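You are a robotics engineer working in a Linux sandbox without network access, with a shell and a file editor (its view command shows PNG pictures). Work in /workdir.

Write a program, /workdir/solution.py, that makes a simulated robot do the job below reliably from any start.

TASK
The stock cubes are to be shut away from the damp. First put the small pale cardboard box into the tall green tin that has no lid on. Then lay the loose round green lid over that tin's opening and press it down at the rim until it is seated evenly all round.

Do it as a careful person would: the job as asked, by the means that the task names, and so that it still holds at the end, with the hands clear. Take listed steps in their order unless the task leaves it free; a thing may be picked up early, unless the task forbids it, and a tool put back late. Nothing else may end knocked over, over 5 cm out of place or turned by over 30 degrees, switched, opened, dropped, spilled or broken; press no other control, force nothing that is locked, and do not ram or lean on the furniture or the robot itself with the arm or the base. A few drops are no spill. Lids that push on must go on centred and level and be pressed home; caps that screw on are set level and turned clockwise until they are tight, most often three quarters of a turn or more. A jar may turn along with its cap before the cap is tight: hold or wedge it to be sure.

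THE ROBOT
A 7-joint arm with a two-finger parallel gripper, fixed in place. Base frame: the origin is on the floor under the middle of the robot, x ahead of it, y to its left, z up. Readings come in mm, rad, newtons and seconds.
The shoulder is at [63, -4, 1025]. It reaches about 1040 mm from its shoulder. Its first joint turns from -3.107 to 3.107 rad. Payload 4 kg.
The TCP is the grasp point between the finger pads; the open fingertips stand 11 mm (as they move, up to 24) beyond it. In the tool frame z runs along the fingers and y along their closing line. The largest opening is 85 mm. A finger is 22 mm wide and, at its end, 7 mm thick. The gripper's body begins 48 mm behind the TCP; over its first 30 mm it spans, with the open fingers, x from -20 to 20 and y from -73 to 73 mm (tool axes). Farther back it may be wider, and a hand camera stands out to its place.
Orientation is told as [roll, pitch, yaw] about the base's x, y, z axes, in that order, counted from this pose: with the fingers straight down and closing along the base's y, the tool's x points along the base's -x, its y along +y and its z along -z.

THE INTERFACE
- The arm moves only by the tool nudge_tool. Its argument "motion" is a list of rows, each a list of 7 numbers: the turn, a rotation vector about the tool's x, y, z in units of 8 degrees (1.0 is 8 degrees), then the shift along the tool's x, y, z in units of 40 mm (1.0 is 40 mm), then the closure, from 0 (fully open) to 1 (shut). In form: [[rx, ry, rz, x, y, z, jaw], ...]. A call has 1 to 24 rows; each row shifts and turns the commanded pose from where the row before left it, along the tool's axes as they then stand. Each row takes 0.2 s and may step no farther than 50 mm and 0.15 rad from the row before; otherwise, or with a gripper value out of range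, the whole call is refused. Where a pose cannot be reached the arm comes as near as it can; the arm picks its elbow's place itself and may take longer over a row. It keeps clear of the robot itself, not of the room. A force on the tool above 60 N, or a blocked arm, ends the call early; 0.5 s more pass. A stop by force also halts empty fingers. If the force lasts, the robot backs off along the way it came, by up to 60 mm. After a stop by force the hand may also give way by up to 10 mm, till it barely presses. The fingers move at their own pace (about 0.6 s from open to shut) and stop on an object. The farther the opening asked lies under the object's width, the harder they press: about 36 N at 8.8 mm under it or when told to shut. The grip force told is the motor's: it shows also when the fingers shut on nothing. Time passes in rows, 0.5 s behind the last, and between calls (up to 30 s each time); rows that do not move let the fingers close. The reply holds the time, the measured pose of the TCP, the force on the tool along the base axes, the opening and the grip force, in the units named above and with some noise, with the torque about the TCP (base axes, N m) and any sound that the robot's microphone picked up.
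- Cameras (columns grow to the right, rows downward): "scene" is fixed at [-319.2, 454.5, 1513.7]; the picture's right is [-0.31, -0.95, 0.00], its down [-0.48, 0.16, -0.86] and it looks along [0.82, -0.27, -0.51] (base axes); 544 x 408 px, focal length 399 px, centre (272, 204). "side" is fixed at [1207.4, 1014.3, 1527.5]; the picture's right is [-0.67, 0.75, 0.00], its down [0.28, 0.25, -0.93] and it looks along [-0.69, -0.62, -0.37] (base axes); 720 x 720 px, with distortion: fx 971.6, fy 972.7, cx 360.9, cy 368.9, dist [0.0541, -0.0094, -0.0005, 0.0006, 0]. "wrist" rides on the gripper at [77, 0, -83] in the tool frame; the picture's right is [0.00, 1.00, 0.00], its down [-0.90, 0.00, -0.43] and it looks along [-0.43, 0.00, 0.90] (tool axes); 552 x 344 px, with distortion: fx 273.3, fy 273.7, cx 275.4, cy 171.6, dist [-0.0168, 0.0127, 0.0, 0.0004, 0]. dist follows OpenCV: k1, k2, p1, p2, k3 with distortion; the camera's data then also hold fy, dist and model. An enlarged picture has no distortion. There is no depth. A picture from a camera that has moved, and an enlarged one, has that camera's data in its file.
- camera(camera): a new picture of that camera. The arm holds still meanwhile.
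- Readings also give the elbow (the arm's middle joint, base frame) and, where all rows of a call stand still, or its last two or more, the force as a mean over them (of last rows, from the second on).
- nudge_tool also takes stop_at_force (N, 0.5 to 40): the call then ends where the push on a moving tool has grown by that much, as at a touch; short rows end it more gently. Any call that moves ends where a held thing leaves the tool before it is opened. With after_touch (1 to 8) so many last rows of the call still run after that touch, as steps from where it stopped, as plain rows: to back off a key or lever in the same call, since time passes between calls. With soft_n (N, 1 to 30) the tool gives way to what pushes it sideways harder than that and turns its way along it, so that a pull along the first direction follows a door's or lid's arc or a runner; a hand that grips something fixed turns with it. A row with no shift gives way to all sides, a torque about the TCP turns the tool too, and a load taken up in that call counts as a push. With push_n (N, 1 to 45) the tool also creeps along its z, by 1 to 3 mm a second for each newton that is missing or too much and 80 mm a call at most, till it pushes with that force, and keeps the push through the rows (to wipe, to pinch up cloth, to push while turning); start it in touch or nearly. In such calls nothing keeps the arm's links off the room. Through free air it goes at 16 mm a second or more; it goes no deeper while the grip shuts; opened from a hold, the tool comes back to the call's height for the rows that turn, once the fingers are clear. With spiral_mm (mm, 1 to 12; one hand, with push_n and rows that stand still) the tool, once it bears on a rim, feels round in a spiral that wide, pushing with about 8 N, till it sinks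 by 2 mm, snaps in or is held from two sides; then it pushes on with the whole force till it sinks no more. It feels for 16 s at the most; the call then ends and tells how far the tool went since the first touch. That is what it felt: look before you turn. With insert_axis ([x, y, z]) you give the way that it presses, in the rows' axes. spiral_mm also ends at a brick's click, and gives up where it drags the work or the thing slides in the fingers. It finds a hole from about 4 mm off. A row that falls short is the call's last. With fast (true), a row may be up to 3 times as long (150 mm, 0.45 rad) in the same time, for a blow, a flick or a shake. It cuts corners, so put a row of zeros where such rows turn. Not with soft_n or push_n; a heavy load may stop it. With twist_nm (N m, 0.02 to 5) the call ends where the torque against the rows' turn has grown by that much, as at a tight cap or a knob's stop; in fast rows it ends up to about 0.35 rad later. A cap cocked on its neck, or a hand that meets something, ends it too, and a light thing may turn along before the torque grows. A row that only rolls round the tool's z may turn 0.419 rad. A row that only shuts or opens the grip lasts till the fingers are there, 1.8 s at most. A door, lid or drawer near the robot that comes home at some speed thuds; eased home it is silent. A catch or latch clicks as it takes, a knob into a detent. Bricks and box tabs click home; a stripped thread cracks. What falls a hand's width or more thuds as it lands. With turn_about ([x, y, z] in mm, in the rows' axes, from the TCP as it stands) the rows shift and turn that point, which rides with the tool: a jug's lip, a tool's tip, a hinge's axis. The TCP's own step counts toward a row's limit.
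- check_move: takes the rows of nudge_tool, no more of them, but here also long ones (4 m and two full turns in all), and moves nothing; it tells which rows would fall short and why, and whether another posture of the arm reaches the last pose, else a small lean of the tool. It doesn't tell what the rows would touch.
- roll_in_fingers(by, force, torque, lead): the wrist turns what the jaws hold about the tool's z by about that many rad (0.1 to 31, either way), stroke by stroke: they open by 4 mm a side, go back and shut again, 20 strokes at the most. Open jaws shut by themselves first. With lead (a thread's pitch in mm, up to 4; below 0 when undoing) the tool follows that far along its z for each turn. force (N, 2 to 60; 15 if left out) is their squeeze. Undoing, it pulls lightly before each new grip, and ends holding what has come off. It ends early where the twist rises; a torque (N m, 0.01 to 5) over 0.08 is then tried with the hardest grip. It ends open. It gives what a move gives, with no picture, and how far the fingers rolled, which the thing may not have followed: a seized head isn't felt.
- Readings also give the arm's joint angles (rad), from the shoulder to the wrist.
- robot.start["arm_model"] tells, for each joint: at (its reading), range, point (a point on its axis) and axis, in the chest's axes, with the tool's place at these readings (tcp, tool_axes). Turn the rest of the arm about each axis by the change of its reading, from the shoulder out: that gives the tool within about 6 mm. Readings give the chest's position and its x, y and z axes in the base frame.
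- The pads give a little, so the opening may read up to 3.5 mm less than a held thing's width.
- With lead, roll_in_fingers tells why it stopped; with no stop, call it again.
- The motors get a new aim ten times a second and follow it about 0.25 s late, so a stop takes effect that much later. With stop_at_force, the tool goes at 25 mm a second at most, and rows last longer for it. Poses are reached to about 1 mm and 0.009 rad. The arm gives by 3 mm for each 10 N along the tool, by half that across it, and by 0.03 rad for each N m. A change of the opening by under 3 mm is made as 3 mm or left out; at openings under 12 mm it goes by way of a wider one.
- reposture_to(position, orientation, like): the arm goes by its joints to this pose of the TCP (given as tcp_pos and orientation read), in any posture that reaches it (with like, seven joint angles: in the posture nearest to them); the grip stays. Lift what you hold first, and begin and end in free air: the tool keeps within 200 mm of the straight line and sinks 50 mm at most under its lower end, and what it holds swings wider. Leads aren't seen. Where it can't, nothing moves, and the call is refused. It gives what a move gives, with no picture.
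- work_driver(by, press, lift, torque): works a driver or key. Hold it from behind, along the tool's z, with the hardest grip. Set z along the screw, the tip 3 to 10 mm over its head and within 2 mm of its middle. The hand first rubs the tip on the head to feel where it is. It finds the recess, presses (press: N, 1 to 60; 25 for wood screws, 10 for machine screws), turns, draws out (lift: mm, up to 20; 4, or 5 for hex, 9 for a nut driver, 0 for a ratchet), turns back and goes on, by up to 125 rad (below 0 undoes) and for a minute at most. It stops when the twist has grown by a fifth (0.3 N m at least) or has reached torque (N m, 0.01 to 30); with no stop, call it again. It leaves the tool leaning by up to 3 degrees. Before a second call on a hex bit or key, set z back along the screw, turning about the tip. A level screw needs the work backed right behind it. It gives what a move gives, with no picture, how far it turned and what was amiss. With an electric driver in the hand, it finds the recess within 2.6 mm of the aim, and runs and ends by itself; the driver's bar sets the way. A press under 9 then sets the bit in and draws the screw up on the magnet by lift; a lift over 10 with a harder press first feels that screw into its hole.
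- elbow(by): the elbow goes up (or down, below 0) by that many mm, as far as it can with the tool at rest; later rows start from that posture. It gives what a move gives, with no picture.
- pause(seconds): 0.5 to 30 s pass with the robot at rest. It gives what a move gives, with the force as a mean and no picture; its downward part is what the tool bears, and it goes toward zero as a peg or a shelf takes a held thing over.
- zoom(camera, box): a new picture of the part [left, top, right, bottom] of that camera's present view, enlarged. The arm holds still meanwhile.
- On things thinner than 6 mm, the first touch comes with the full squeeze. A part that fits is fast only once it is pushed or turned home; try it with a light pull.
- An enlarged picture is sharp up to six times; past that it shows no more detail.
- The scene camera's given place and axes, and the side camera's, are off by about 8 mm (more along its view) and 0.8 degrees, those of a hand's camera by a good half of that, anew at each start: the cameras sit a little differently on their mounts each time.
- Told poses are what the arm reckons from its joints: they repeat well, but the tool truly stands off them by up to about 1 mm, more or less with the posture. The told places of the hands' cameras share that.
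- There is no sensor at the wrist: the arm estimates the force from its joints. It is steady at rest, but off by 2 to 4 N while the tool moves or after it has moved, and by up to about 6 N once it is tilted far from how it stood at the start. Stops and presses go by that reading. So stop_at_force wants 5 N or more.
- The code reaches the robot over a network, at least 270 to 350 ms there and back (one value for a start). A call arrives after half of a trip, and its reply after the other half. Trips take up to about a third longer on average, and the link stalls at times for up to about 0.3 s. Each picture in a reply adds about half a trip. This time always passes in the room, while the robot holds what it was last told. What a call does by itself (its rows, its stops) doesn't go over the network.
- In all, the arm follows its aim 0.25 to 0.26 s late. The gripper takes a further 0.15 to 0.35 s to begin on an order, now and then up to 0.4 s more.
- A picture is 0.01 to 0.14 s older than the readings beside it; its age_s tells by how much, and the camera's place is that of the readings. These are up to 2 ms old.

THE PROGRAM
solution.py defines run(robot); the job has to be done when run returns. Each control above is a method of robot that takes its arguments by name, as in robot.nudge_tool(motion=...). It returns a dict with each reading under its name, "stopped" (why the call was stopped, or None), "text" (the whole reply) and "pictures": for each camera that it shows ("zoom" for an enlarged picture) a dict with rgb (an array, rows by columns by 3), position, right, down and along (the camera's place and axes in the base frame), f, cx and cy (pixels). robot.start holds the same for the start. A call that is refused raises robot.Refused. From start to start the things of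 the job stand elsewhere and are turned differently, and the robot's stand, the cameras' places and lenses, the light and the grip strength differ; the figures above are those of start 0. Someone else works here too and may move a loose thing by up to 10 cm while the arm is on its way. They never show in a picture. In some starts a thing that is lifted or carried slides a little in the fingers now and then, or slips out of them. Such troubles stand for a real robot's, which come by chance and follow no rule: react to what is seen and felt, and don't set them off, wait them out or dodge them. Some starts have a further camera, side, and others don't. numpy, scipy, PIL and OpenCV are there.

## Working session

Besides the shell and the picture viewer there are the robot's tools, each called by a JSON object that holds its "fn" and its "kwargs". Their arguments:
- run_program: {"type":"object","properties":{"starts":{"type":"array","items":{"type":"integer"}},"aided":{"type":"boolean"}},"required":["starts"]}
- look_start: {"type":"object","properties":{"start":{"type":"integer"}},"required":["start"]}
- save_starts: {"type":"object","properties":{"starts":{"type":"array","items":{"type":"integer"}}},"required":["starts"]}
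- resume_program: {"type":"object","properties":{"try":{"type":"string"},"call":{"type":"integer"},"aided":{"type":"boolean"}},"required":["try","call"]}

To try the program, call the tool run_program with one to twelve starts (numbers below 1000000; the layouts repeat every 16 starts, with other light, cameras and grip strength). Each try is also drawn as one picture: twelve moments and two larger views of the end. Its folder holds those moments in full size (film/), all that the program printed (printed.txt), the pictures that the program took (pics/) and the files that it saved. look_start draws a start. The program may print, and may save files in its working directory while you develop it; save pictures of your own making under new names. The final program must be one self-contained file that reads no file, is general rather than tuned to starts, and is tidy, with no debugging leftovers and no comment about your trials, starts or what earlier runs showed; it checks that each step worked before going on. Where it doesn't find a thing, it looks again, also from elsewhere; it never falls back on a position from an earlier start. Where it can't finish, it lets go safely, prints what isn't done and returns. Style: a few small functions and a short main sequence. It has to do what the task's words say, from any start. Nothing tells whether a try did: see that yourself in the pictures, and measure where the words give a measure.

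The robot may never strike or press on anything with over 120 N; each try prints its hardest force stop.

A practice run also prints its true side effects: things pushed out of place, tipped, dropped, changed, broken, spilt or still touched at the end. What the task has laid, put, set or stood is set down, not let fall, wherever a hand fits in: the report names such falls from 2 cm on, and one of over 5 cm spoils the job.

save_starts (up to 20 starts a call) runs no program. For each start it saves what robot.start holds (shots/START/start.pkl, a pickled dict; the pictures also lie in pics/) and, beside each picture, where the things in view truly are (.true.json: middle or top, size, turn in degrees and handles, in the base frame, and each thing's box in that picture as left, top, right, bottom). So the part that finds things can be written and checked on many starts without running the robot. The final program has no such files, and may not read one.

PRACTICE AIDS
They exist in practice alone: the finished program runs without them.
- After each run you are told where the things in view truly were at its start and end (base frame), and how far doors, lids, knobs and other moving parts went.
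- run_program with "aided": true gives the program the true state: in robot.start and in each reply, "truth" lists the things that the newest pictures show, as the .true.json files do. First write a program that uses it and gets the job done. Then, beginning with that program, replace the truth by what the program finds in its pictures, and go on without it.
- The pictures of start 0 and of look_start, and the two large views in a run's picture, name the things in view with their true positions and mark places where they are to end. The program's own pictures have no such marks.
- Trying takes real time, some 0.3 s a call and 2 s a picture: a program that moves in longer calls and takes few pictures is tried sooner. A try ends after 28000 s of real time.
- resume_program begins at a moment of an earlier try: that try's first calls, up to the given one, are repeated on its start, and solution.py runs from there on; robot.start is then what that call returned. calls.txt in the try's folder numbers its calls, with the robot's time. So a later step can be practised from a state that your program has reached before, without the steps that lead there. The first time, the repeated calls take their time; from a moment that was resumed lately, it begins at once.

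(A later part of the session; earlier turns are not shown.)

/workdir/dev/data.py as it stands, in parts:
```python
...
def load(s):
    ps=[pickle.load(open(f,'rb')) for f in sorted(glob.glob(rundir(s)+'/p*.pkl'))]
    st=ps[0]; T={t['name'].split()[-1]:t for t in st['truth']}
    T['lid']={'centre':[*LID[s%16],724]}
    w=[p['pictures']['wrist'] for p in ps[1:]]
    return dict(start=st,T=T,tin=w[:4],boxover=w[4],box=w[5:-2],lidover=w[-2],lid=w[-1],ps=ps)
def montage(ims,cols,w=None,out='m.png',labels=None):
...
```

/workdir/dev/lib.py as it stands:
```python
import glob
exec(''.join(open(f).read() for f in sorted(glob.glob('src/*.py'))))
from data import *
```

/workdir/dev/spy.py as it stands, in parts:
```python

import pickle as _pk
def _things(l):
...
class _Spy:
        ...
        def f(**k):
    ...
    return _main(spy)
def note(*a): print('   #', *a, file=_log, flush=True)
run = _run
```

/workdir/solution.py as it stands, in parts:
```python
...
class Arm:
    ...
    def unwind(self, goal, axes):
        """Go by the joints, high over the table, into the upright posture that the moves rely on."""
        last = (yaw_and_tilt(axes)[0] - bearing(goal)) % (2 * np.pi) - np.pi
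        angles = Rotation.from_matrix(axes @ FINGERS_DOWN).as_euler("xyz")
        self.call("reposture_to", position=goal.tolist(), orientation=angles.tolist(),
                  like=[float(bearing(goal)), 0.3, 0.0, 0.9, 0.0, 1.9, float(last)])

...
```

View /workdir/m.png

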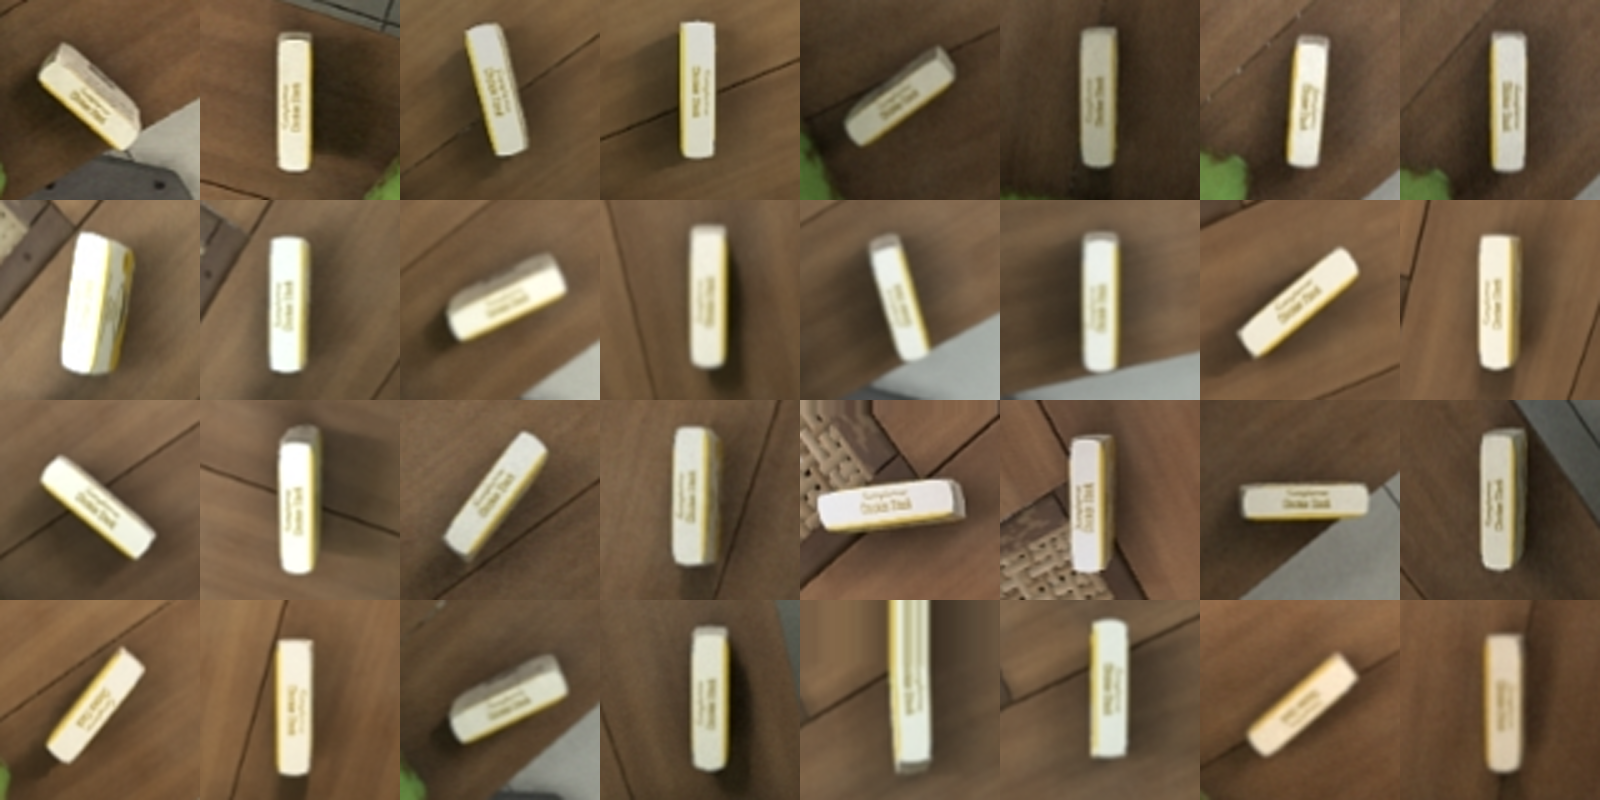

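```bash
cd /workdir && cat > src/00_head.py <<'EOF'
"""Put the stock cube box into the open tin, lay the lid on and press it home.

Lengths are in mm, angles in rad, places in the base frame.
"""
from collections import namedtuple
from itertools import product

import cv2
import numpy as np
from scipy import ndimage, optimize
from scipy.spatial.transform import Rotation

# The things.
TABLE = 720.0
TIN_HALF, TIN_CORNER, TIN_TOP = 119.0, 20.0, TABLE + 348.0
HOLE_RADIUS, NECK_DEPTH = 81.3, 7.0
LID_RADIUS, LID_HEIGHT, RIM_RADIUS = 86.0, 7.5, 82.0
BOX_SIZES = ((88.0, 24.0, 72.0), (88.0, 72.0, 24.0), (72.0, 24.0, 88.0))  # on edge, flat, on end

# The robot.
SHOULDER = np.array([60.0, 0.0, 1025.0])
UPPER_ARM, FOREARM, HAND_LENGTH, LINK_RADIUS = 420.0, 314.0, 309.5, 55.0
FULL_GAP, FINGERTIP = 85.0, 24.0
HAND_BALLS = np.array([[0, -50, -58, 25], [0, 50, -58, 25], [-32, 0, -103, 26], [75, -25, -108, 28],
                       [75, 25, -108, 28], [55, -22, -155, 28], [55, 22, -155, 28], [0, 0, -110, 42],
                       [0, 0, -170, 45], [0, 0, -240, 48]], float)  # x, y, z, radius in the tool frame
UP = np.array([0.0, 0.0, 1.0])
FINGERS_DOWN = np.diag([-1.0, 1.0, -1.0])
CRUISE = TIN_TOP + 100.0

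Thing = namedtuple("Thing", "top yaw size", defaults=(0.0, None))  # top: the middle of its top face


class Trouble(Exception):
    """A step did not work."""

EOF
cat > src/10_motion.py <<'EOF'

# ---------------------------------------------------------------- moving

def turn(vector):
    return Rotation.from_rotvec(vector).as_matrix()


def heading(angle):
    return np.array([np.cos(angle), np.sin(angle), 0.0])


def bearing(point, origin=SHOULDER):
    return np.arctan2(point[1] - origin[1], point[0] - origin[0])


def apart(first, second):
    return np.linalg.norm((first - second)[:2])


def at_height(point, z):
    return np.array([point[0], point[1], z])


def tool_axes(yaw, tilt=(0.0, 0.0, 0.0)):
    return turn(tilt) @ turn(yaw * UP) @ FINGERS_DOWN


def tilt_of(downward):
    """The turn that takes straight down to this direction."""
    return np.cross(downward, UP) / np.sinc(np.arccos(np.clip(-downward[2], -1, 1)) / np.pi)


def yaw_of(axes):
    level = turn(-tilt_of(axes[:, 2])) @ axes
    return np.arctan2(-level[1, 0], -level[0, 0])


def last_joint(point, yaw):
    return (yaw - bearing(point)) % (2 * np.pi) - np.pi


def elbow_for(wrist):
    """Where the raised elbow is with the wrist there; None if the arm is too stretched or folded."""
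    span = np.linalg.norm(wrist - SHOULDER)
    if not 300 < span < 718:
        return None
    slope = (np.arcsin((wrist - SHOULDER)[2] / span)
             + np.arccos((span ** 2 + UPPER_ARM ** 2 - FOREARM ** 2) / (2 * span * UPPER_ARM)))
    return SHOULDER + UPPER_ARM * (np.cos(slope) * heading(bearing(wrist)) + np.sin(slope) * UP)


def leaned(point, axes, offset=(0.0, 0.0, 0.0)):
    """The axes, leaned outward just enough to bring that offset from the TCP to the point."""
    for lean in np.arange(0.0, 1.0, 0.01):
        result = turn(lean * heading(bearing(point) - np.pi / 2)) @ axes
        wrist = point - result @ offset - HAND_LENGTH * result[:, 2]
        elbow = elbow_for(wrist)
        if elbow is not None and (wrist - elbow) @ result[:, 2] > FOREARM * np.cos(1.93):
            return result
    raise Trouble("a place is out of reach")


def clearance(point, axes, tin):
    """The least room between the tin and the hand or arm, on the way down to that pose."""
    balls = []
    for z in np.linspace(point[2], CRUISE, 4):
        tcp = at_height(point, z)
        hand = leaned(tcp, axes)
        wrist = tcp - HAND_LENGTH * hand[:, 2]
        elbow = elbow_for(wrist)
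        balls += [[*(tcp + hand @ ball[:3]), ball[3]] for ball in HAND_BALLS]
        balls += [[*p, LINK_RADIUS] for end in (SHOULDER, wrist) for p in np.linspace(elbow, end, 8)]
    balls = np.array(balls)
    local = (balls[:, :3] - tin.top) @ turn(tin.yaw * UP)
    beside = np.linalg.norm(np.maximum(np.abs(local[:, :2]) - TIN_HALF + TIN_CORNER, 0), axis=1) - TIN_CORNER
    return np.min(np.hypot(np.maximum(beside, 0), np.maximum(local[:, 2], 0)) - balls[:, 3])


class Arm:
    """The robot with its newest readings, the sounds heard so far and its camera's mounting error."""

    def __init__(self, robot):
        self.robot, self.state, self.jaw, self.sounds = robot, robot.start, 0.0, ""
        self.mount = np.zeros(6)
        self.taken_at = None

    def call(self, control, **arguments):
        try:
            reply = getattr(self.robot, control)(**arguments)
        except self.robot.Refused as refusal:
            raise Trouble(str(refusal)) from refusal
        self.state = {**self.state, **reply}
        self.sounds += "".join(line for line in reply["text"].splitlines() if line.startswith("heard"))
        return reply

    @property
    def tcp(self):
        return np.array(self.state["tcp_pos"], float)

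    @property
    def axes(self):
        return Rotation.from_euler("xyz", self.state["orientation"]).as_matrix() @ FINGERS_DOWN

    def follow(self, poses, step, **options):
        """Go through the poses in rows of at most step; tells why it stopped, if it did."""
        rows, point, axes = [], self.tcp, self.axes
        for goal, goal_axes in poses:
            spin, shift = Rotation.from_matrix(axes.T @ goal_axes).as_rotvec(), goal - point
            count = int(max(np.linalg.norm(shift) / step, np.linalg.norm(spin) / 0.13)) + 1
            for _ in range(count):
                rows.append([*np.degrees(spin / count) / 8, *(axes.T @ shift / count / 40), self.jaw])
                axes = axes @ turn(spin / count)
            point = goal
        for first in range(0, len(rows), 24):
            reply = self.call("nudge_tool", motion=np.array(rows[first:first + 24]).tolist(), **options)
            if reply["stopped"] or "out of reach" in reply["text"]:
                return reply["stopped"] or "out of reach"
        return None

    def way_to(self, goal, axes, step):
        """Poses along the straight line, turning the way that the last joint allows."""
        yaw, tilt, end_tilt = yaw_of(self.axes), tilt_of(self.axes[:, 2]), tilt_of(axes[:, 2])
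        wound = bearing(self.tcp) + self.state["joint angles"][6] - np.pi
        yaw += 2 * np.pi * np.round((wound - yaw) / (2 * np.pi))
        end_yaw = bearing(goal) + last_joint(goal, yaw_of(axes)) - np.pi
        angle = np.hypot(end_yaw - yaw, np.linalg.norm(end_tilt - tilt))
        count = int(max(np.linalg.norm(goal - self.tcp) / step, angle / 0.11)) + 1
        for share in np.arange(1, count + 1) / count:
            point = self.tcp + share * (goal - self.tcp)
            yield point, leaned(point, tool_axes(yaw + share * (end_yaw - yaw), tilt + share * (end_tilt - tilt)))

    def move(self, goal, axes=None):
        """Go through free air, slower with a load, and make sure of having got there."""
        axes, step = self.axes if axes is None else axes, 25.0 if self.taken_at else 40.0
        for _ in range(3):
            stopped = self.follow(list(self.way_to(goal, axes, step)), step)
            if stopped and stopped != "out of reach":
                raise Trouble(stopped)
            if abs(self.state["joint angles"][2]) > 0.4:
                self.call("elbow", by=100)
            if np.linalg.norm(self.tcp - goal) < 4:
                return
        raise Trouble("the arm did not get where it was sent")

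    def rise(self):
        if self.tcp[2] < CRUISE - 10:
            self.move(at_height(self.tcp, CRUISE))

    def travel(self, goal, axes):
        """Rise, cross above everything on the table and come down."""
        self.rise()
        self.move(at_height(goal, max(goal[2], CRUISE)), axes)
        if goal[2] < CRUISE:
            self.move(goal, axes)

    def unwind(self, goal, yaw):
        """Go by the joints, high over the table, into the upright posture that the moves rely on."""
        angles = Rotation.from_matrix(leaned(goal, tool_axes(yaw)) @ FINGERS_DOWN).as_euler("xyz")
        self.call("reposture_to", position=goal.tolist(), orientation=angles.tolist(),
                  like=[float(bearing(goal)), 0.3, 0.0, 0.9, 0.0, 1.9, float(last_joint(goal, yaw))])

    def touch(self, goal, step=1.5):
        """Go gently toward the goal; tells whether the hand met something on the way."""
        stopped = self.follow([(goal, self.axes)], step, stop_at_force=6)
        if stopped and ("reach" in stopped or "left the tool" in stopped):
            raise Trouble(stopped)
        return bool(stopped)

    def grip(self, gap):
        self.jaw = 1 - gap / FULL_GAP
        return self.call("nudge_tool", motion=[[0, 0, 0, 0, 0, 0, self.jaw]] * 5)["finger_gap"]

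    def aim(self, target, distance, yaw):
        """Hold the hand that far off the target, with the target in its camera's free view."""
        yaw = bearing(target) + np.clip(last_joint(target, yaw), -2.7, 2.7) - np.pi
        offset = np.array([45.0 - 0.22 * distance, 0.0, distance])
        axes = leaned(target, tool_axes(yaw), offset)
        self.travel(target - axes @ offset, axes)

    def look(self, camera="wrist"):
        picture = self.call("camera", camera=camera)["pictures"][camera]
        return remounted(picture, self.mount) if camera == "wrist" else picture

EOF
cat > src/20_seeing.py <<'EOF'

# ---------------------------------------------------------------- seeing

def camera_axes(picture):
    return np.array([picture["right"], picture["down"], picture["along"]], float)


def remounted(picture, mount):
    """The picture with its camera shifted and turned by the measured error of its mount."""
    axes = camera_axes(picture).T
    right, down, along = (axes @ turn(mount[3:])).T
    return dict(picture, position=picture["position"] + axes @ mount[:3], right=right, down=down, along=along)


def sample(picture, image, points):
    """The image's values where the points show in it; NaN for those out of view."""
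    local = (points - picture["position"]) @ camera_axes(picture).T
    x, y = np.moveaxis(np.clip(local[..., :2] / np.maximum(local[..., 2:], 1e-6), -1.5, 1.5), -1, 0)
    k1, k2, p1, p2, k3 = picture.get("dist", np.zeros(5))
    r2 = x * x + y * y
    scale = 1 + k1 * r2 + k2 * r2 ** 2 + k3 * r2 ** 3
    column = picture["cx"] + picture["f"] * (x * scale + 2 * p1 * x * y + p2 * (r2 + 2 * x * x))
    row = picture["cy"] + picture.get("fy", picture["f"]) * (y * scale + 2 * p2 * x * y + p1 * (r2 + 2 * y * y))
    return ndimage.map_coordinates(image, [row, column], order=1, cval=np.nan)


def channels(picture):
    return np.moveaxis(cv2.GaussianBlur(picture["rgb"].astype(np.float32) / 100, (0, 0), 0.7), -1, 0)


def paint(picture):
    """High on lit green paint, low in the dark of the tin and on all that is not green."""
    red, green, blue = channels(picture)
    return green - (red + blue) / 2


def greenness(picture):
    red, green, _ = channels(picture)
    return np.log((green + 0.2) / (red + 0.2))


def paleness(picture):
    red, green, blue = channels(picture)
    return (2 * np.minimum(red, green) + blue) / 3


def spokes(count, normal=UP):
    first = np.cross([0.0, 1.0, 0.0], normal)
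    first /= np.linalg.norm(first)
    angles = np.linspace(0, 2 * np.pi, count, endpoint=False)[:, None]
    return np.cos(angles) * first + np.sin(angles) * np.cross(normal, first)


def ring(high, low):
    """A pattern, that is pairs of points, the first brighter than the second: here at two radii."""
    return np.stack([high * spokes(36), low * spokes(36)], 1)


def rectangle(length, width, yaw, margins):
    """The pattern of a rectangle that is brighter than what lies those margins outside it."""
    pairs = []
    for side, (half, span) in enumerate([(length / 2, width), (width / 2, length)] * 2):
        outward, along = heading(yaw + side * np.pi / 2), heading(yaw + (side + 1) * np.pi / 2)
        for share, margin in product(np.linspace(-0.35, 0.35, min(5, int(span / 12))), margins):
            edge = half * outward + share * span * along
            pairs.append([edge - margins[0] * outward, edge + margin * outward])
    return np.array(pairs)


def best_match(picture, image, patterns, near, reach, cell):
    """Slide level patterns about a place: the score, middle and index of the one that fits best."""
    size, rim = int(reach / cell), int(np.abs(patterns).max() / cell) + 1
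    steps = np.arange(-size - rim, size + rim + 1) * cell
    grid = near + np.stack(np.meshgrid(steps, steps, [0.0], indexing="ij"), -1)[:, :, 0]
    windows = np.lib.stride_tricks.sliding_window_view(sample(picture, image, grid), (2 * size + 1,) * 2)
    matches = []
    for index, pattern in enumerate(patterns):
        i, j, _ = (rim + np.rint(pattern / cell).astype(int)).T
        falls = np.nan_to_num(windows[i[0], j[0]] - windows[i[1], j[1]])
        scores = falls.mean(0) - falls.std(0) / 2
        i, j = np.unravel_index(scores.argmax(), scores.shape)
        matches.append((float(scores[i, j]), grid[rim + i, rim + j], index))
    return max(matches, key=lambda match: match[0])


def circle_edges(picture, image, centre, radius, span, normal=UP):
    """Sight lines, in the camera's axes, to where the image falls most steeply outward near a circle."""
    directions, radii = spokes(120, normal), radius + np.arange(-span - 3, span + 3, 0.2)
    profiles = sample(picture, image, centre + directions[:, None] * radii[:, None])
    falls = np.nan_to_num(-ndimage.gaussian_filter1d(profiles, 3, order=1))[:, 15:-15]
    points = centre + directions * radii[15 + falls.argmax(1), None]
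    clear = falls.max(1) > 0.3 * np.percentile(falls.max(1), 85)
    return (points[clear] - picture["position"]) @ camera_axes(picture).T


def distances(picture, sights, centre, normal=UP):
    """How far from the centre the sight lines cross its plane."""
    rays = sights @ camera_axes(picture)
    offset = picture["position"] - centre
    return np.linalg.norm(offset - rays * (offset @ normal / (rays @ normal))[:, None], axis=1)


def robust_fit(misses, guess, **options):
    return optimize.least_squares(misses, guess, loss="cauchy", f_scale=0.5, **options)


def hole_edges(picture, top):
    return circle_edges(picture, -paint(picture), top - NECK_DEPTH * UP, HOLE_RADIUS, 10)


def hole_misses(picture, sights, xy):
    """The dark of the opening is bounded by the neck's upper or lower edge, whichever hides more."""
    upper, lower = (distances(picture, sights, at_height(xy, z)) for z in (TIN_TOP, TIN_TOP - NECK_DEPTH))
    return np.maximum(upper, lower) - HOLE_RADIUS


def guess_tin(picture, near, reach):
    return best_match(picture, -paint(picture), [ring(HOLE_RADIUS - 12, HOLE_RADIUS + 12)], near, reach, 5)[:2]


def spot_tin(picture, near):
    score, top = guess_tin(picture, near, 300)
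    note("tin", score, top)
    if score < 0.08:
        return None
    sights = hole_edges(picture, top)
    fit = robust_fit(lambda xy: hole_misses(picture, sights, xy), top[:2])
    note("tin fit", fit.x, np.sum(np.abs(fit.fun) < 1.5), len(fit.fun))
    if np.sum(np.abs(fit.fun) < 1.5) < 30:
        return None
    top, yaws = at_height(fit.x, TIN_TOP), np.radians(np.arange(0, 90, 2))
    squares = [rectangle(2 * TIN_HALF, 2 * TIN_HALF, yaw, [6]) for yaw in yaws]
    return Thing(top, yaws[best_match(picture, paint(picture), squares, top, 4, 2)[2]])


def spot_box(picture, near):
    """The box standing or lying at the height of that place."""
    def match(size, yaws, near, reach, cell, margins):
        patterns = [rectangle(*size[:2], yaw, margins) for yaw in yaws]
        score, top, index = best_match(picture, paleness(picture), patterns, near, reach, cell)
        return score, Thing(top, yaws[index], size)

    level = TIN_TOP if near[2] >= TIN_TOP else TABLE
    score, box = max((match(size, np.radians(np.arange(0, 180, 12)), at_height(near, level + size[2]), 260, 4, [7, 20])
                      for size in BOX_SIZES), key=lambda found: found[0])
    note("box", score, box)
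    if score < 0.6:
        return None
    return match(box.size, box.yaw + np.radians(np.arange(-12, 13, 2)), box.top, 12, 1, [3, 6])[1]


def spot_lid(picture, near):
    """The lid lying on the table."""
    image = greenness(picture)
    score, top, _ = best_match(picture, image, [ring(LID_RADIUS - 5, LID_RADIUS + 5)],
                               at_height(near, TABLE + LID_HEIGHT), 300, 3)
    note("lid", score, top)
    if score < 0.08:
        return None
    sights = circle_edges(picture, image, top, LID_RADIUS, 6)
    fit = robust_fit(lambda xy: distances(picture, sights, at_height(xy, top[2])) - LID_RADIUS, top[:2])
    note("lid fit", fit.x, np.sum(np.abs(fit.fun) < 1.5), len(fit.fun))
    return Thing(at_height(fit.x, top[2]))


def spot_held_lid(picture, tcp, axes, depth):
    """The middle and the downward axis, in the tool frame, of a lid pinched that far beyond the TCP."""
    def pose(x):
        lid = turn([x[0], x[1], 0.0]) @ turn(x[2] * UP)
        return np.array([0.0, x[3] - 4, x[4] + depth]) + LID_RADIUS * lid[:, 1], lid[:, 2]

    def placed(x):
        middle, normal = pose(x)
        return tcp + axes @ middle, axes @ normal

    def contrast(x):
        middle, normal = placed(x)
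        inside, outside = sample(picture, image, middle + np.multiply.outer([83.0, 89.0], spokes(48, normal)))
        return np.clip(np.nan_to_num(inside - outside), -0.25, 0.25).sum()

    image, swings = greenness(picture), np.arange(-0.36, 0.37, 0.06)
    x = max(product(np.arange(-0.1, 0.6, 0.05), swings, swings, [0.0], [0.0]), key=contrast)
    for span in (6, 3):
        middle, normal = placed(x)
        sights = circle_edges(picture, image, middle, LID_RADIUS, span, normal)
        fit = robust_fit(lambda x: np.r_[2 * (distances(picture, sights, *placed(x)) - LID_RADIUS), np.repeat(x[3:] / 4, 8)],
                         x, x_scale=[0.01, 0.01, 0.01, 1, 1])
        x = fit.x
    note("held", np.degrees(x[:3]).round(1), x[3:].round(1), np.sum(np.abs(fit.fun) < 1) - 16, len(sights), placed(x)[0].round(1), placed(x)[1].round(3))
    return pose(x)

EOF
cat > src/30_job.py <<'EOF'

# ---------------------------------------------------------------- finding

def find_tin(arm, near, yaw):
    """The tin, measured from right above. Looks near the place first, then all round."""
    arc = [at_height(SHOULDER + 480 * heading(bearing(near) + a), TIN_TOP) for a in (0, 0.5, -0.5, 1, -1, 1.5, -1.5)]
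    for index, place in enumerate([near, None] + arc):
        if place is None:
            place = guess_tin(arm.look("scene"), near, 400)[1]
        for _ in range(3):
            arm.aim(place, 125, bearing(place) + yaw)
            tin = spot_tin(arm.look(), place)
            if tin is None:
                break
            if apart(tin.top, place) < 25:
                return tin
            place = tin.top
    raise Trouble("the open tin is nowhere to be seen")


def calibrate(arm, tin):
    """Measure how the hand camera sits on its mount, from four views of the tin's opening."""
    for _ in range(3):
        arm.mount, views = np.zeros(6), []
        for yaw, distance in ((-1.0, 160), (-2.4, 105), (-3.9, 160), (-5.2, 105)):
            arm.aim(tin.top + 30 * heading(bearing(tin.top) + yaw - np.pi / 2), distance, bearing(tin.top) + yaw)
            picture = arm.look()
            views.append((picture, hole_edges(picture, guess_tin(picture, tin.top, 150)[1])))
        spread = np.array([4, 4, 4, 0.008, 0.008, 0.008])
        fit = robust_fit(lambda x: np.concatenate([hole_misses(remounted(picture, x[2:] * spread), sights, x[:2])
                                                   for picture, sights in views] + [x[2:] / 2] * 4),
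                         np.r_[tin.top[:2], np.zeros(6)])
        note("cal", fit.x.round(2), np.mean(np.abs(fit.fun) < 1))
        if np.mean(np.abs(fit.fun) < 1) > 0.85:
            arm.mount = fit.x[2:] * spread
            return spot_tin(remounted(picture, arm.mount), tin.top) or tin
        tin = find_tin(arm, tin.top, -1.0)
    raise Trouble("the hand camera could not be checked")


def search(arm, spot, tin, side):
    """Look down all round the tin, from the given side on, until the thing shows."""
    for radius, angle in [(290, 1.4), (290, 2.1), (290, 0.7), (520, 1.4), (290, -1.4), (290, -0.7), (290, -2.1),
                          (250, 0.0), (520, -1.4), (520, 2.0), (520, -2.0)]:
        place = at_height(tin.top + radius * heading(bearing(tin.top) + side * angle), TABLE)
        arm.aim(place, 500, bearing(tin.top, place))
        thing = spot(arm.look(), place)
        if thing is not None:
            return thing
    raise Trouble("it is nowhere to be seen")


def close_in(arm, thing, spot, grasps, tin):
    """Hover over the best grasp until a last look confirms the thing's place; gives that grasp."""
    for _ in range(4):
        point, axes = best_grasp(grasps(thing), tin)
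        arm.travel(point + 90 * UP, axes)
        before, thing = thing, spot(arm.look(), thing.top)
        if thing is None:
            break
        if apart(thing.top, before.top) < 15 and thing.size == before.size:
            return thing, *max(grasps(thing), key=lambda grasp: np.trace(grasp[1].T @ axes))[:2]
    raise Trouble("it is no longer where it was seen")


def best_grasp(grasps, tin):
    """The least awkward of the grasps that leave room to the tin."""
    rated = [(clearance(point, axes, tin), awkward, point, axes) for point, axes, awkward in grasps
             if abs(last_joint(point, yaw_of(axes))) < 2.8]
    room, _, point, axes = max(rated, key=lambda grasp: min(grasp[0], 30) + min(grasp[0], 60) / 20 - grasp[1])
    note("grasp", room, _, point, tilt_of(axes[:, 2]))
    if room < 4:
        raise Trouble("there is no room for the hand beside the tin")
    return point, axes


# ---------------------------------------------------------------- the box

def box_grasps(box):
    point = box.top - min(15, box.size[2] - 22) * UP
    for flip, pitch, roll in product((0, np.pi), (0, 0.25, -0.25, 0.5, -0.5), (0, 0.2, -0.2, 0.4, -0.4)):
        tilt = pitch * heading(box.yaw + np.pi / 2) + roll * heading(box.yaw)
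        yield point, leaned(point, tool_axes(box.yaw + flip, tilt)), 20 * abs(pitch) + 50 * abs(roll)


def take_box(arm, tin):
    arm.grip(FULL_GAP)
    box, point, axes = close_in(arm, search(arm, spot_box, tin, -1), spot_box, box_grasps, tin)
    width = box.size[1]
    arm.grip(min(width + 32, FULL_GAP))
    arm.move(point + 45 * UP, axes)
    if arm.touch(point, 5):
        raise Trouble("the fingers met something on the way down to the box")
    if arm.grip(width - 7) < width - 4:
        raise Trouble("the fingers missed the box")
    arm.taken_at = point, axes
    arm.rise()


def drop_in(arm, tin):
    """Lower the box as deep as the hand fits through the neck, and let go there."""
    axes = tool_axes(bearing(tin.top) + 2.0)
    arm.move(at_height(tin.top, CRUISE), axes)
    arm.move(tin.top + 70 * UP, axes)
    if arm.touch(tin.top - 70 * UP, 5):
        raise Trouble("the hand met the tin on the way in")
    arm.taken_at = None
    arm.grip(min(arm.state["finger_gap"] + 12, FULL_GAP))
    arm.rise()


def stow_box(arm, tin):
    take_box(arm, tin)
    tin = find_tin(arm, tin.top, 2.0)
    drop_in(arm, tin)
    arm.grip(FULL_GAP)
    arm.aim(tin.top, 100, bearing(tin.top) + 2.0)
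    arm.look()
    return tin


# ---------------------------------------------------------------- the lid

def lid_grasps(lid):
    """Pinches of the rim, with the lid lying along the tool's y."""
    for swing in (0, -0.4, 0.4, -0.8, 0.8, -1.2, 1.2, -1.6, -2.0):
        inward = bearing(lid.top) + swing
        point = lid.top - RIM_RADIUS * heading(inward) + 20 * UP
        yield point, leaned(point, tool_axes(inward - np.pi / 2)), 5 * abs(swing)


def take_lid(arm, tin):
    arm.grip(FULL_GAP)
    lid, point, axes = close_in(arm, search(arm, spot_lid, tin, 1), spot_lid, lid_grasps, tin)
    arm.grip(28)
    arm.move(point + 15 * UP, axes)
    if not arm.touch(point - 8 * UP) or arm.tcp[2] > point[2] + 2:
        raise Trouble("the fingers did not come down astride the lid's rim")
    arm.move(arm.tcp + 3 * UP, axes)
    if not 5 < arm.grip(0) < 13:
        raise Trouble("the fingers missed the lid's rim")
    arm.taken_at = arm.tcp, axes
    arm.move(arm.tcp + 25 * UP)
    arm.move(at_height(arm.tcp + 25 * heading(bearing(lid.top, tin.top)), CRUISE))


def lay_lid(arm, tin):
    take_lid(arm, tin)
    middle, normal = spot_held_lid(arm.look(), arm.tcp, arm.axes, 20.0)
    tin = find_tin(arm, tin.top, -np.pi / 2)
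    axes = tool_axes(bearing(tin.top) - np.pi / 2)
    axes = turn(-tilt_of(axes @ normal)) @ axes
    point = tin.top - axes @ middle
    arm.move(point + 40 * UP, axes)
    arm.look()
    arm.move(point + 18 * UP, axes)
    arm.look()
    touched = arm.touch(point - 2 * UP)
    note("laid", touched, arm.tcp - point)
    arm.look()
    arm.taken_at = None
    arm.grip(20)
    arm.move(arm.tcp + 30 * UP)
    arm.grip(FULL_GAP)
    arm.aim(tin.top, 110, bearing(tin.top) - np.pi / 2)
    arm.look()
    return tin


def feel(arm, point, axes):
    """The height of the surface at that place, by a light touch with the shut fingertips."""
    tcp = point - FINGERTIP * axes[:, 2]
    arm.move(tcp + 16 * UP, axes)
    if not arm.touch(tcp - 12 * UP):
        raise Trouble("the fingertips found nothing where the tin's top should be")
    return point[2] + arm.tcp[2] - tcp[2]


def back_off(arm):
    arm.call("nudge_tool", motion=[[0, 0, 0, 0, 0, -0.3, arm.jaw]] * 3)


def press_lid(arm, tin):
    arm.grip(0)
    corners = [heading(tin.yaw + np.pi / 4 + k * np.pi / 2) for k in range(4)]
    axes = leaned(tin.top + 115 * heading(bearing(tin.top)) + 45 * UP, tool_axes(bearing(tin.top) - np.pi / 2))
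    for radius in (112, 60):
        heights = []
        for corner in corners:
            heights.append(feel(arm, tin.top + radius * corner, axes) - TIN_TOP)
            arm.move(arm.tcp + 18 * UP)
        note("felt", radius, np.round(heights, 1))
    for corner in corners:
        place = tin.top + 61 * corner
        feel(arm, place, leaned(place + 40 * UP, tool_axes(bearing(tin.top) - np.pi / 2)))
        for force in (20, 30, 42):
            arm.call("nudge_tool", motion=[[0, 0, 0, 0, 0, 0, arm.jaw]] * 8, push_n=force)
        back_off(arm)
        note("pressed", arm.sounds)
    for radius in (60, 82):
        heights = []
        for corner in corners:
            heights.append(feel(arm, tin.top + radius * corner, axes) - TIN_TOP)
            arm.move(arm.tcp + 18 * UP)
        note("felt", radius, np.round(heights, 1))
    arm.grip(FULL_GAP)
    arm.aim(tin.top, 110, bearing(tin.top) - np.pi / 2)
    arm.look()


def run(robot):
    arm = Arm(robot)
    near = max((guess_tin(picture, at_height(SHOULDER, TIN_TOP), 800) for picture in robot.start["pictures"].values()),
               key=lambda guess: guess[0])[1]
    arm.unwind(near + 150 * UP, bearing(near) - 1.0)
    tin = calibrate(arm, find_tin(arm, near, -1.0))
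    tin = stow_box(arm, tin)
    tin = lay_lid(arm, tin)
    press_lid(arm, tin)
EOF
cat > dev/mk.sh <<'EOF'
cd /workdir && cat src/*.py $@ dev/spy.py > solution.py
EOF
sh dev/mk.sh; python -m pyflakes solution.py 2>/dev/null; python -c "import ast;ast.parse(open('solution.py').read())"
```

```text
(no output)
```

{"fn": "run_program", "kwargs": {"starts": [28], "aided": true}}

```text
start 28: the program crashed; ended at 92 s after 40 calls; force stops 0; side effects: none; picture: runs/029_start28/film.png
truly, at the start (base frame, mm): stock cube box middle [631.0, 129.0, 756.0], turned 152.0 degrees; stained cracker tin middle [462.0, 310.0, 894.0], turned 86.0 degrees
truly, at the end (base frame, mm): stock cube box middle [631.0, 129.0, 756.0], turned 152.0 degrees; stained cracker tin middle [462.0, 310.0, 894.0], turned 86.0 degrees
Traceback (most recent call last):
  File "solution.py", line 659, in _run
    return _main(spy)
  File "solution.py", line 626, in run
    tin = calibrate(arm, find_tin(arm, near, -1.0))
  File "solution.py", line 448, in calibrate
    raise Trouble("the hand camera could not be checked")
<run_path>.Trouble: the hand camera could not be checked
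```

```bash
cd /workdir && grep '#' runs/029_start28/log.txt | cut -c1-200 | head -20; python - <<'EOF'
import sys; sys.path.insert(0,'dev')
from data import *
ps=[pickle.load(open(f,'rb')) for f in sorted(glob.glob('runs/029_start28/p*.pkl'))]
montage([p['pictures']['wrist']['rgb'] for p in ps[2:6]],2,552)
EOF
```

```text
   # tin 0.37932366132736206 [ 460.  305. 1068.]
   # tin fit [462.06956942 306.88526604] 85 120
   # cal [ 4.6073e+02  3.1068e+02  7.2000e-01 -9.0000e-02 -3.8000e-01  8.5000e-01
   # tin 0.3989766538143158 [ 462.06956942  306.88526604 1068.        ]
   # tin fit [462.06779218 306.89930355] 87 120
   # cal [ 4.6052e+02  3.1068e+02  9.6000e-01  6.0000e-02 -4.4000e-01  1.0500e+00
   # tin 0.37333476543426514 [ 462.06779218  306.89930355 1068.        ]
   # tin fit [462.09879548 306.81464552] 84 120
   # cal [ 4.6067e+02  3.1068e+02  8.8000e-01 -1.9000e-01 -4.1000e-01  6.3000e-01
   # tin 0.3626769185066223 [ 462.09879548  306.81464552 1068.        ]
   # tin fit [462.20439    306.57769102] 84 120
```

View /workdir/m.png

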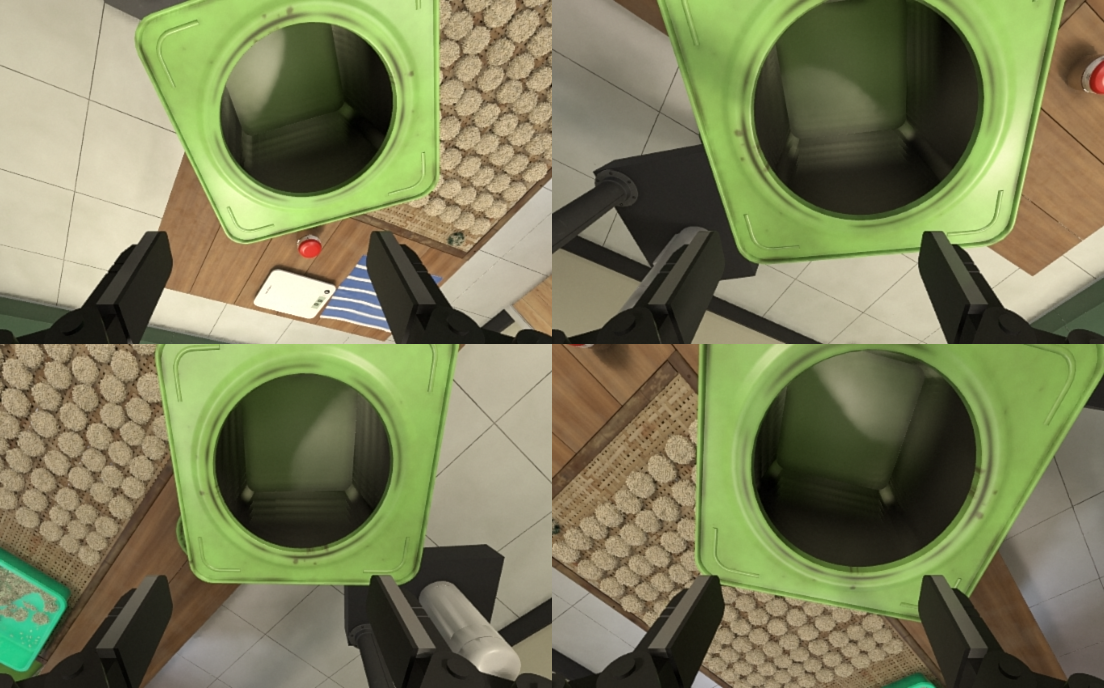

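```bash
cd /workdir && cat > dev/t_prof.py <<'EOF'
import sys; sys.path.insert(0,'dev')
from lib import *
ps=[pickle.load(open(f,'rb')) for f in sorted(glob.glob('runs/029_start28/p*.pkl'))]
V=[p['pictures']['wrist'] for p in ps[2:6]]
m=np.array([.72*4,-.09*4,-.38*4,.85*.008,0,0])*0
ims=[]
for p in V:
    sc,top=guess_tin(p,np.array([462,310,1068.]),100)
    e=hole_edges(p,top); f=robust_fit(lambda xy:hole_misses(p,e,xy),top[:2]); 
    print(f.x.round(1),(p['position']-at_height(f.x,1068)).round(0),f.fun[::4].round(1))
    c=at_height(f.x,1068); pts=c+spokes(720)[None]*np.arange(125,68,-0.25)[:,None,None]
    ims.append(np.nan_to_num(np.dstack([sample(p,p['rgb'][...,k].astype(float),pts) for k in range(3)])))
montage(ims,2)
EOF
python dev/t_prof.py
```

```text
[462.5 306.6] [-88. -16. 240.] [ 4.3  4.2  4.5  4.3  4.1 -0.8 -0.7 -0.4 -0.3 -0.4 -0.1  0.2  0.3  0.
 -0.2  7.3  7.1 -0.1 -0.3 -0.1  0.   0.1  0.   0.5 -0.6 -0.9 -0.9 -1.1
  4.2  4.1]
[457.6 309.4] [-17.  57. 188.] [ 2.6  1.9  1.5  0.9  0.2 -1.9 -0.4 -0.1 -0.1  0.  -0.   0.1 -0.   0.
  0.2  0.3  0.3 -0.1  0.1 -0.2 -0.3 -0.6 -0.9 -0.9  4.1  3.4  2.9]
[458.5 314. ] [ 54.  -0. 246.] [-0.5 -0.2  0.1  0.2  0.2  0.4  0.3  0.1 -0.4 -0.2 -0.2 -0.3 -0.  -0.1
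 -0.2 -0.1  0.  -0.1 -0.   0.   2.9  0.1  0.3  1.   0.2 -0.  -0.1 -0.2
 -0.4 -0.2]
[463.7 313.6] [ 32. -59. 187.] [ 0.3  1.2  1.8  2.9  3.3 -0.6 -0.6 -0.4 -0.2 -0.1 -0.1 -0.   0.  -0.1
 -0.  -0.3 -0.  -0.2 -0.2 -0.3  1.   0.6  0.2 -0.2 -0.3 -0.5 -0.4 -0.4
 -0.4  0. ]
```

View /workdir/m.png

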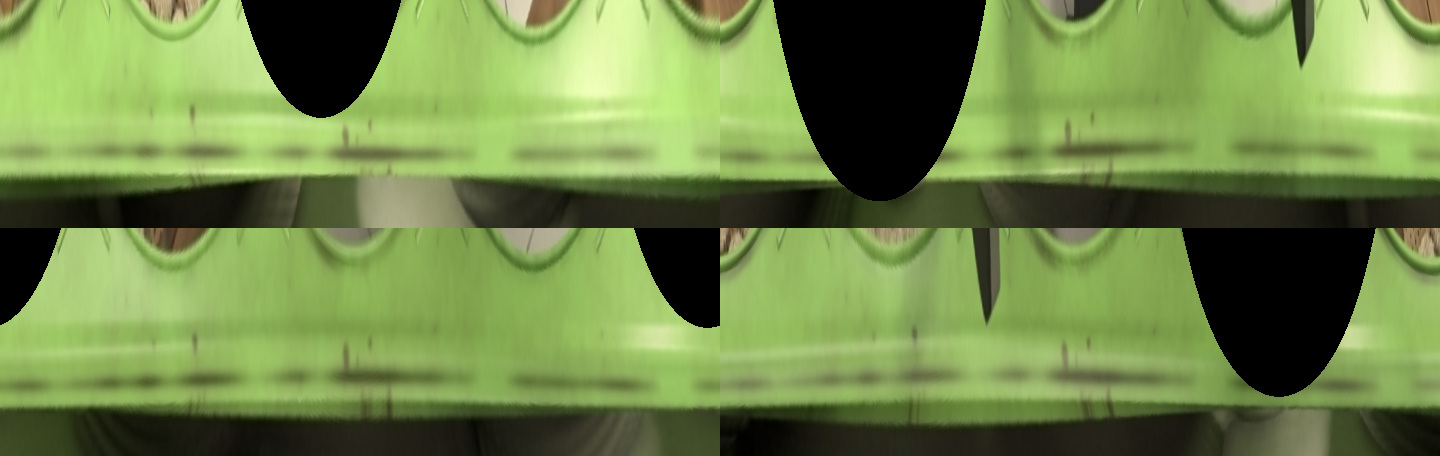

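```bash
cd /workdir && python - <<'EOF'
s=open('src/20_seeing.py').read()
a=s.index('def circle_edges'); b=s.index('def distances')
s=s[:a]+'''def circle_edges(picture, image, centre, low, high, normal=UP):
    """Sight lines, in the camera's axes, to the first clear rise of the image from one radius to the other."""
    directions, radii = spokes(120, normal), np.linspace(low, high, int(5 * abs(high - low)))
    profiles = sample(picture, image, centre + directions[:, None] * radii[:, None])
    rises = np.nan_to_num(ndimage.gaussian_filter1d(profiles, 2, order=1))
    peaks = (rises == ndimage.maximum_filter1d(rises, 7)) & (rises > 0.25 * np.percentile(rises.max(1), 85))
    points = (centre + directions * radii[peaks.argmax(1), None])[peaks.any(1)]
    return (points - picture["position"]) @ camera_axes(picture).T


'''+s[b:]
s=s.replace("circle_edges(picture, -paint(picture), top - NECK_DEPTH * UP, HOLE_RADIUS, 10)","circle_edges(picture, paint(picture), top - NECK_DEPTH * UP, HOLE_RADIUS - 10, HOLE_RADIUS + 10)")
s=s.replace("circle_edges(picture, image, top, LID_RADIUS, 6)","circle_edges(picture, image, top, LID_RADIUS + 7, LID_RADIUS - 7)")
s=s.replace("circle_edges(picture, image, middle, LID_RADIUS, span, normal)","circle_edges(picture, image, middle, LID_RADIUS + span, LID_RADIUS - span, normal)").replace("for span in (6, 3)","for span in (7, 4)")
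open('src/20_seeing.py','w').write(s)
EOF
cat > dev/t_cal.py <<'EOF'
import sys; sys.path.insert(0,'dev')
from lib import *
D={s:load(s) for s in range(16,32)}
V={s:d['tin'] for s,d in D.items() if d['T']['tin']['tilt']==0}; C={s:np.array([*D[s]['T']['tin']['centre'][:2],1068.]) for s in V}
ps=[pickle.load(open(f,'rb')) for f in sorted(glob.glob('runs/029_start28/p*.pkl'))]
V[99]=[p['pictures']['wrist'] for p in ps[2:6]]; C[99]=C[28]
E={s:[hole_edges(p,guess_tin(p,C[s],60)[1]) for p in V[s]] for s in V}
spread=np.array([4,4,4,.008,.008,.008])
def fit(s,Ru,Rl,depth,up=0):
    def res(x):
        out=[]
        for p,e in zip(V[s],E[s]):
            q=remounted(p,x[2:]*spread); out.append(np.maximum(distances(q,e,at_height(x,1068+up))-Ru,distances(q,e,at_height(x,1068-depth))-Rl))
        return np.concatenate(out+[x[2:]/2]*2)
    return robust_fit(res,[*C[s][:2],0,0,0,0,0,0])
for par in eval(sys.argv[1]):
    R={s:fit(s,*par) for s in V}
    X=np.array([np.r_[R[s].x[:2]-C[s][:2],R[s].x[2:5]*4,np.degrees(R[s].x[5:]*.008)] for s in V])
    print(par,'cost',round(sum(r.cost for r in R.values())),'mean',X.mean(0).round(1),'std',X.std(0).round(1))
if len(sys.argv)>2:
    for s,x in zip(V,X): print(s,x.round(1),np.median(abs(R[s].fun)).round(2),(abs(R[s].fun)<1).mean().round(2),len(R[s].fun))
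EOF
python dev/t_cal.py "[(81.3,81.3,d) for d in (5,7,9,11,13)]+[(r,r,9) for r in (79,80,82,83)]+[(r,81.3,9) for r in (80.5,82,83)]+[(81.3,81.3,9)]" v
```

```text
(81.3, 81.3, 5) cost 395 mean [-0.5  0.2 -0.3  1.7 -5.7 -0.   0.   0. ] std [0.6 0.8 3.1 2.3 3.6 0.3 0.3 0.1]
(81.3, 81.3, 7) cost 382 mean [-0.4  0.2 -0.4  0.8 -3.9 -0.   0.   0. ] std [0.6 0.8 3.1 2.3 3.6 0.3 0.3 0.1]
(81.3, 81.3, 9) cost 375 mean [-0.4  0.3 -0.4 -0.1 -2.  -0.   0.   0. ] std [0.6 0.8 3.1 2.3 3.6 0.3 0.3 0.2]
(81.3, 81.3, 11) cost 375 mean [-0.4  0.3 -0.5 -1.1 -0.2 -0.   0.1  0. ] std [0.6 0.8 3.2 2.4 3.6 0.3 0.3 0.2]
(81.3, 81.3, 13) cost 381 mean [-0.3  0.4 -0.5 -2.   1.6 -0.1  0.1  0.1] std [0.6 0.8 3.2 2.4 3.6 0.3 0.3 0.2]
(79, 79, 9) cost 529 mean [-0.4  0.3 -0.7  1.3  4.2  0.4  0.1  0. ] std [0.6 0.8 3.  2.3 3.6 0.3 0.3 0.2]
(80, 80, 9) cost 434 mean [-0.4  0.3 -0.5  0.7  1.5  0.2  0.1  0. ] std [0.6 0.8 3.1 2.3 3.6 0.3 0.3 0.1]
(82, 82, 9) cost 380 mean [-0.4  0.3 -0.4 -0.6 -3.9 -0.2  0.   0. ] std [0.6 0.8 3.2 2.3 3.6 0.3 0.3 0.2]
(83, 83, 9) cost 429 mean [-0.4  0.3 -0.5 -1.1 -6.6 -0.3  0.1  0. ] std [0.6 0.8 3.3 2.4 3.7 0.3 0.3 0.1]
(80.5, 81.3, 9) cost 358 mean [-0.5  0.3 -0.4  0.7 -1.7  0.1  0.   0.1] std [0.6 0.8 3.  2.2 3.6 0.3 0.3 0.2]
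(82, 81.3, 9) cost 383 mean [-0.4  0.3 -0.4 -0.1 -2.1 -0.   0.   0. ] std [0.6 0.8 3.2 2.3 3.6 0.3 0.3 0.2]
(83, 81.3, 9) cost 383 mean [-0.4  0.3 -0.4 -0.1 -2.1 -0.   0.   0. ] std [0.6 0.8 3.2 2.3 3.6 0.3 0.3 0.2]
(81.3, 81.3, 9) cost 375 mean [-0.4  0.3 -0.4 -0.1 -2.  -0.   0.   0. ] std [0.6 0.8 3.1 2.3 3.6 0.3 0.3 0.2]
17 [ 0.4  1.3 -2.4  4.4  0.5 -0.1  0.5  0. ] 0.18 0.96 492
18 [-0.  -0.1 -0.  -0.3 -2.9 -0.2  0.1 -0.1] 0.15 0.95 492
19 [ 0.5  0.4 -6.3 -3.1  0.5 -0.1 -0.   0. ] 0.22 0.9 489
20 [ 0.3  1.1  4.   1.3 -5.2  0.4  0.3  0. ] 0.17 0.96 492
21 [-0.7 -1.1 -3.   1.6 -1.7 -0.1 -0.2 -0. ] 0.19 0.95 492
22 [ -0.8   0.1  -1.1  -1.7 -10.6  -0.4   0.1  -0.1] 0.17 0.94 490
23 [-0.   0.4 -2.6 -2.4 -7.8 -0.6  0.4  0.1] 0.25 0.91 492
24 [-0.7 -0.4  1.1 -3.   0.2  0.1 -0.1  0.5] 0.24 0.86 487
26 [-0.2  1.5  3.5  1.2 -1.9  0.3  0.4  0.1] 0.18 0.95 492
28 [-1.6  0.9  4.1 -1.6 -0.6  0.3 -0.2 -0.1] 0.18 0.91 492
29 [-0.1  0.3 -2.6 -1.3  3.7 -0.1 -0.4 -0.1] 0.19 0.92 492
30 [-0.6 -0.1 -3.9  4.1  0.6 -0.3 -0.2 -0. ] 0.14 0.95 492
31 [-1.  -1.1  0.3  0.3 -3.5 -0.  -0.  -0.1] 0.2 0.94 491
99 [-1.3  0.7  3.2 -1.5 -0.   0.3 -0.1  0.2] 0.21 0.93 478
```

```bash
cd /workdir && sed -i 's/HOLE_RADIUS, NECK_DEPTH = 81.3, 7.0/HOLE_RADIUS, NECK_DEPTH = 81.2, 10.0/' src/00_head.py && sed -i 's/< 1) > 0.85/< 1) > 0.75/' src/30_job.py && sed -i 's/^import pickle as _pk/import pickle as _pk\nnp.set_printoptions(suppress=True, precision=2, linewidth=200)/' dev/spy.py && sed -i "s/^def note(\*a): print('   #', \*a,/def note(*a): print('   #', *[round(float(x), 2) if isinstance(x, float) else x for x in a],/" dev/spy.py && sh dev/mk.sh
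```

```text
(no output)
```

{"fn": "run_program", "kwargs": {"starts": [28], "aided": true}}

```text
start 28: the program crashed; ended at 55 s after 25 calls; force stops 0; side effects: none; picture: runs/030_start28/film.png
truly, at the start (base frame, mm): stock cube box middle [631.0, 129.0, 756.0], turned 152.0 degrees; stained cracker tin middle [462.0, 310.0, 894.0], turned 86.0 degrees
truly, at the end (base frame, mm): stock cube box middle [636.0, 130.0, 756.0], turned 155.0 degrees; stained cracker tin middle [462.0, 310.0, 894.0], turned 86.0 degrees; drying rice cake middle [722.0, 375.0, 727.0], turned -56.0 degrees; dial middle [898.0, 233.0, 768.0], turned to 0.0 degrees (shut 0.0, open 355.0); kitchen timer middle [898.0, 233.0, 737.0], turned 145.0 degrees; drying rice cake middle [680.0, 417.0, 728.0], turned 59.0 degrees; drying rice cake middle [770.0, 414.0, 728.0], turned -167.0 degrees; drying rice cake middle [636.0, 461.0, 727.0], turned -159.0 degrees; drying rice cake middle [723.0, 461.0, 727.0], turned -147.0 degrees; drying rice cake middle [679.0, 501.0, 727.0], turned -150.0 degrees; drying rice cake middle [810.0, 460.0, 727.0], turned 175.0 degrees; drying rice cake middle [591.0, 507.0, 727.0], turned 109.0 degrees; drying rice cake middle [765.0, 505.0, 727.0], turned -3.0 degrees; drying rice cake middle [633.0, 549.0, 727.0], turned -34.0 degrees; drying rice cake middle [721.0, 541.0, 727.0], turned 57.0 degrees
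truly, parts that move: dial turns from 0 (shut) to 355 (open) degrees: 0 at the start, 0 to 0 on the way, 0 at the end
Traceback (most recent call last):
  File "solution.py", line 660, in _run
    return _main(spy)
  File "solution.py", line 627, in run
    tin = stow_box(arm, tin)
  File "solution.py", line 523, in stow_box
    take_box(arm, tin)
    ~~~~~~~~^^^^^^^^^^
  File "solution.py", line 507, in take_box
    arm.rise()
    ~~~~~~~~^^
  File "solution.py", line 183, in rise
    self.move(at_height(self.tcp, CRUISE))
    ~~~~~~~~~^^^^^^^^^^^^^^^^^^^^^^^^^^^^^
  File "solution.py", line 174, in move
    raise Trouble(stopped)
<run_path>.Trouble: stopped in row 4: the held thing left the tool; the commanded pose is now the measured one
```

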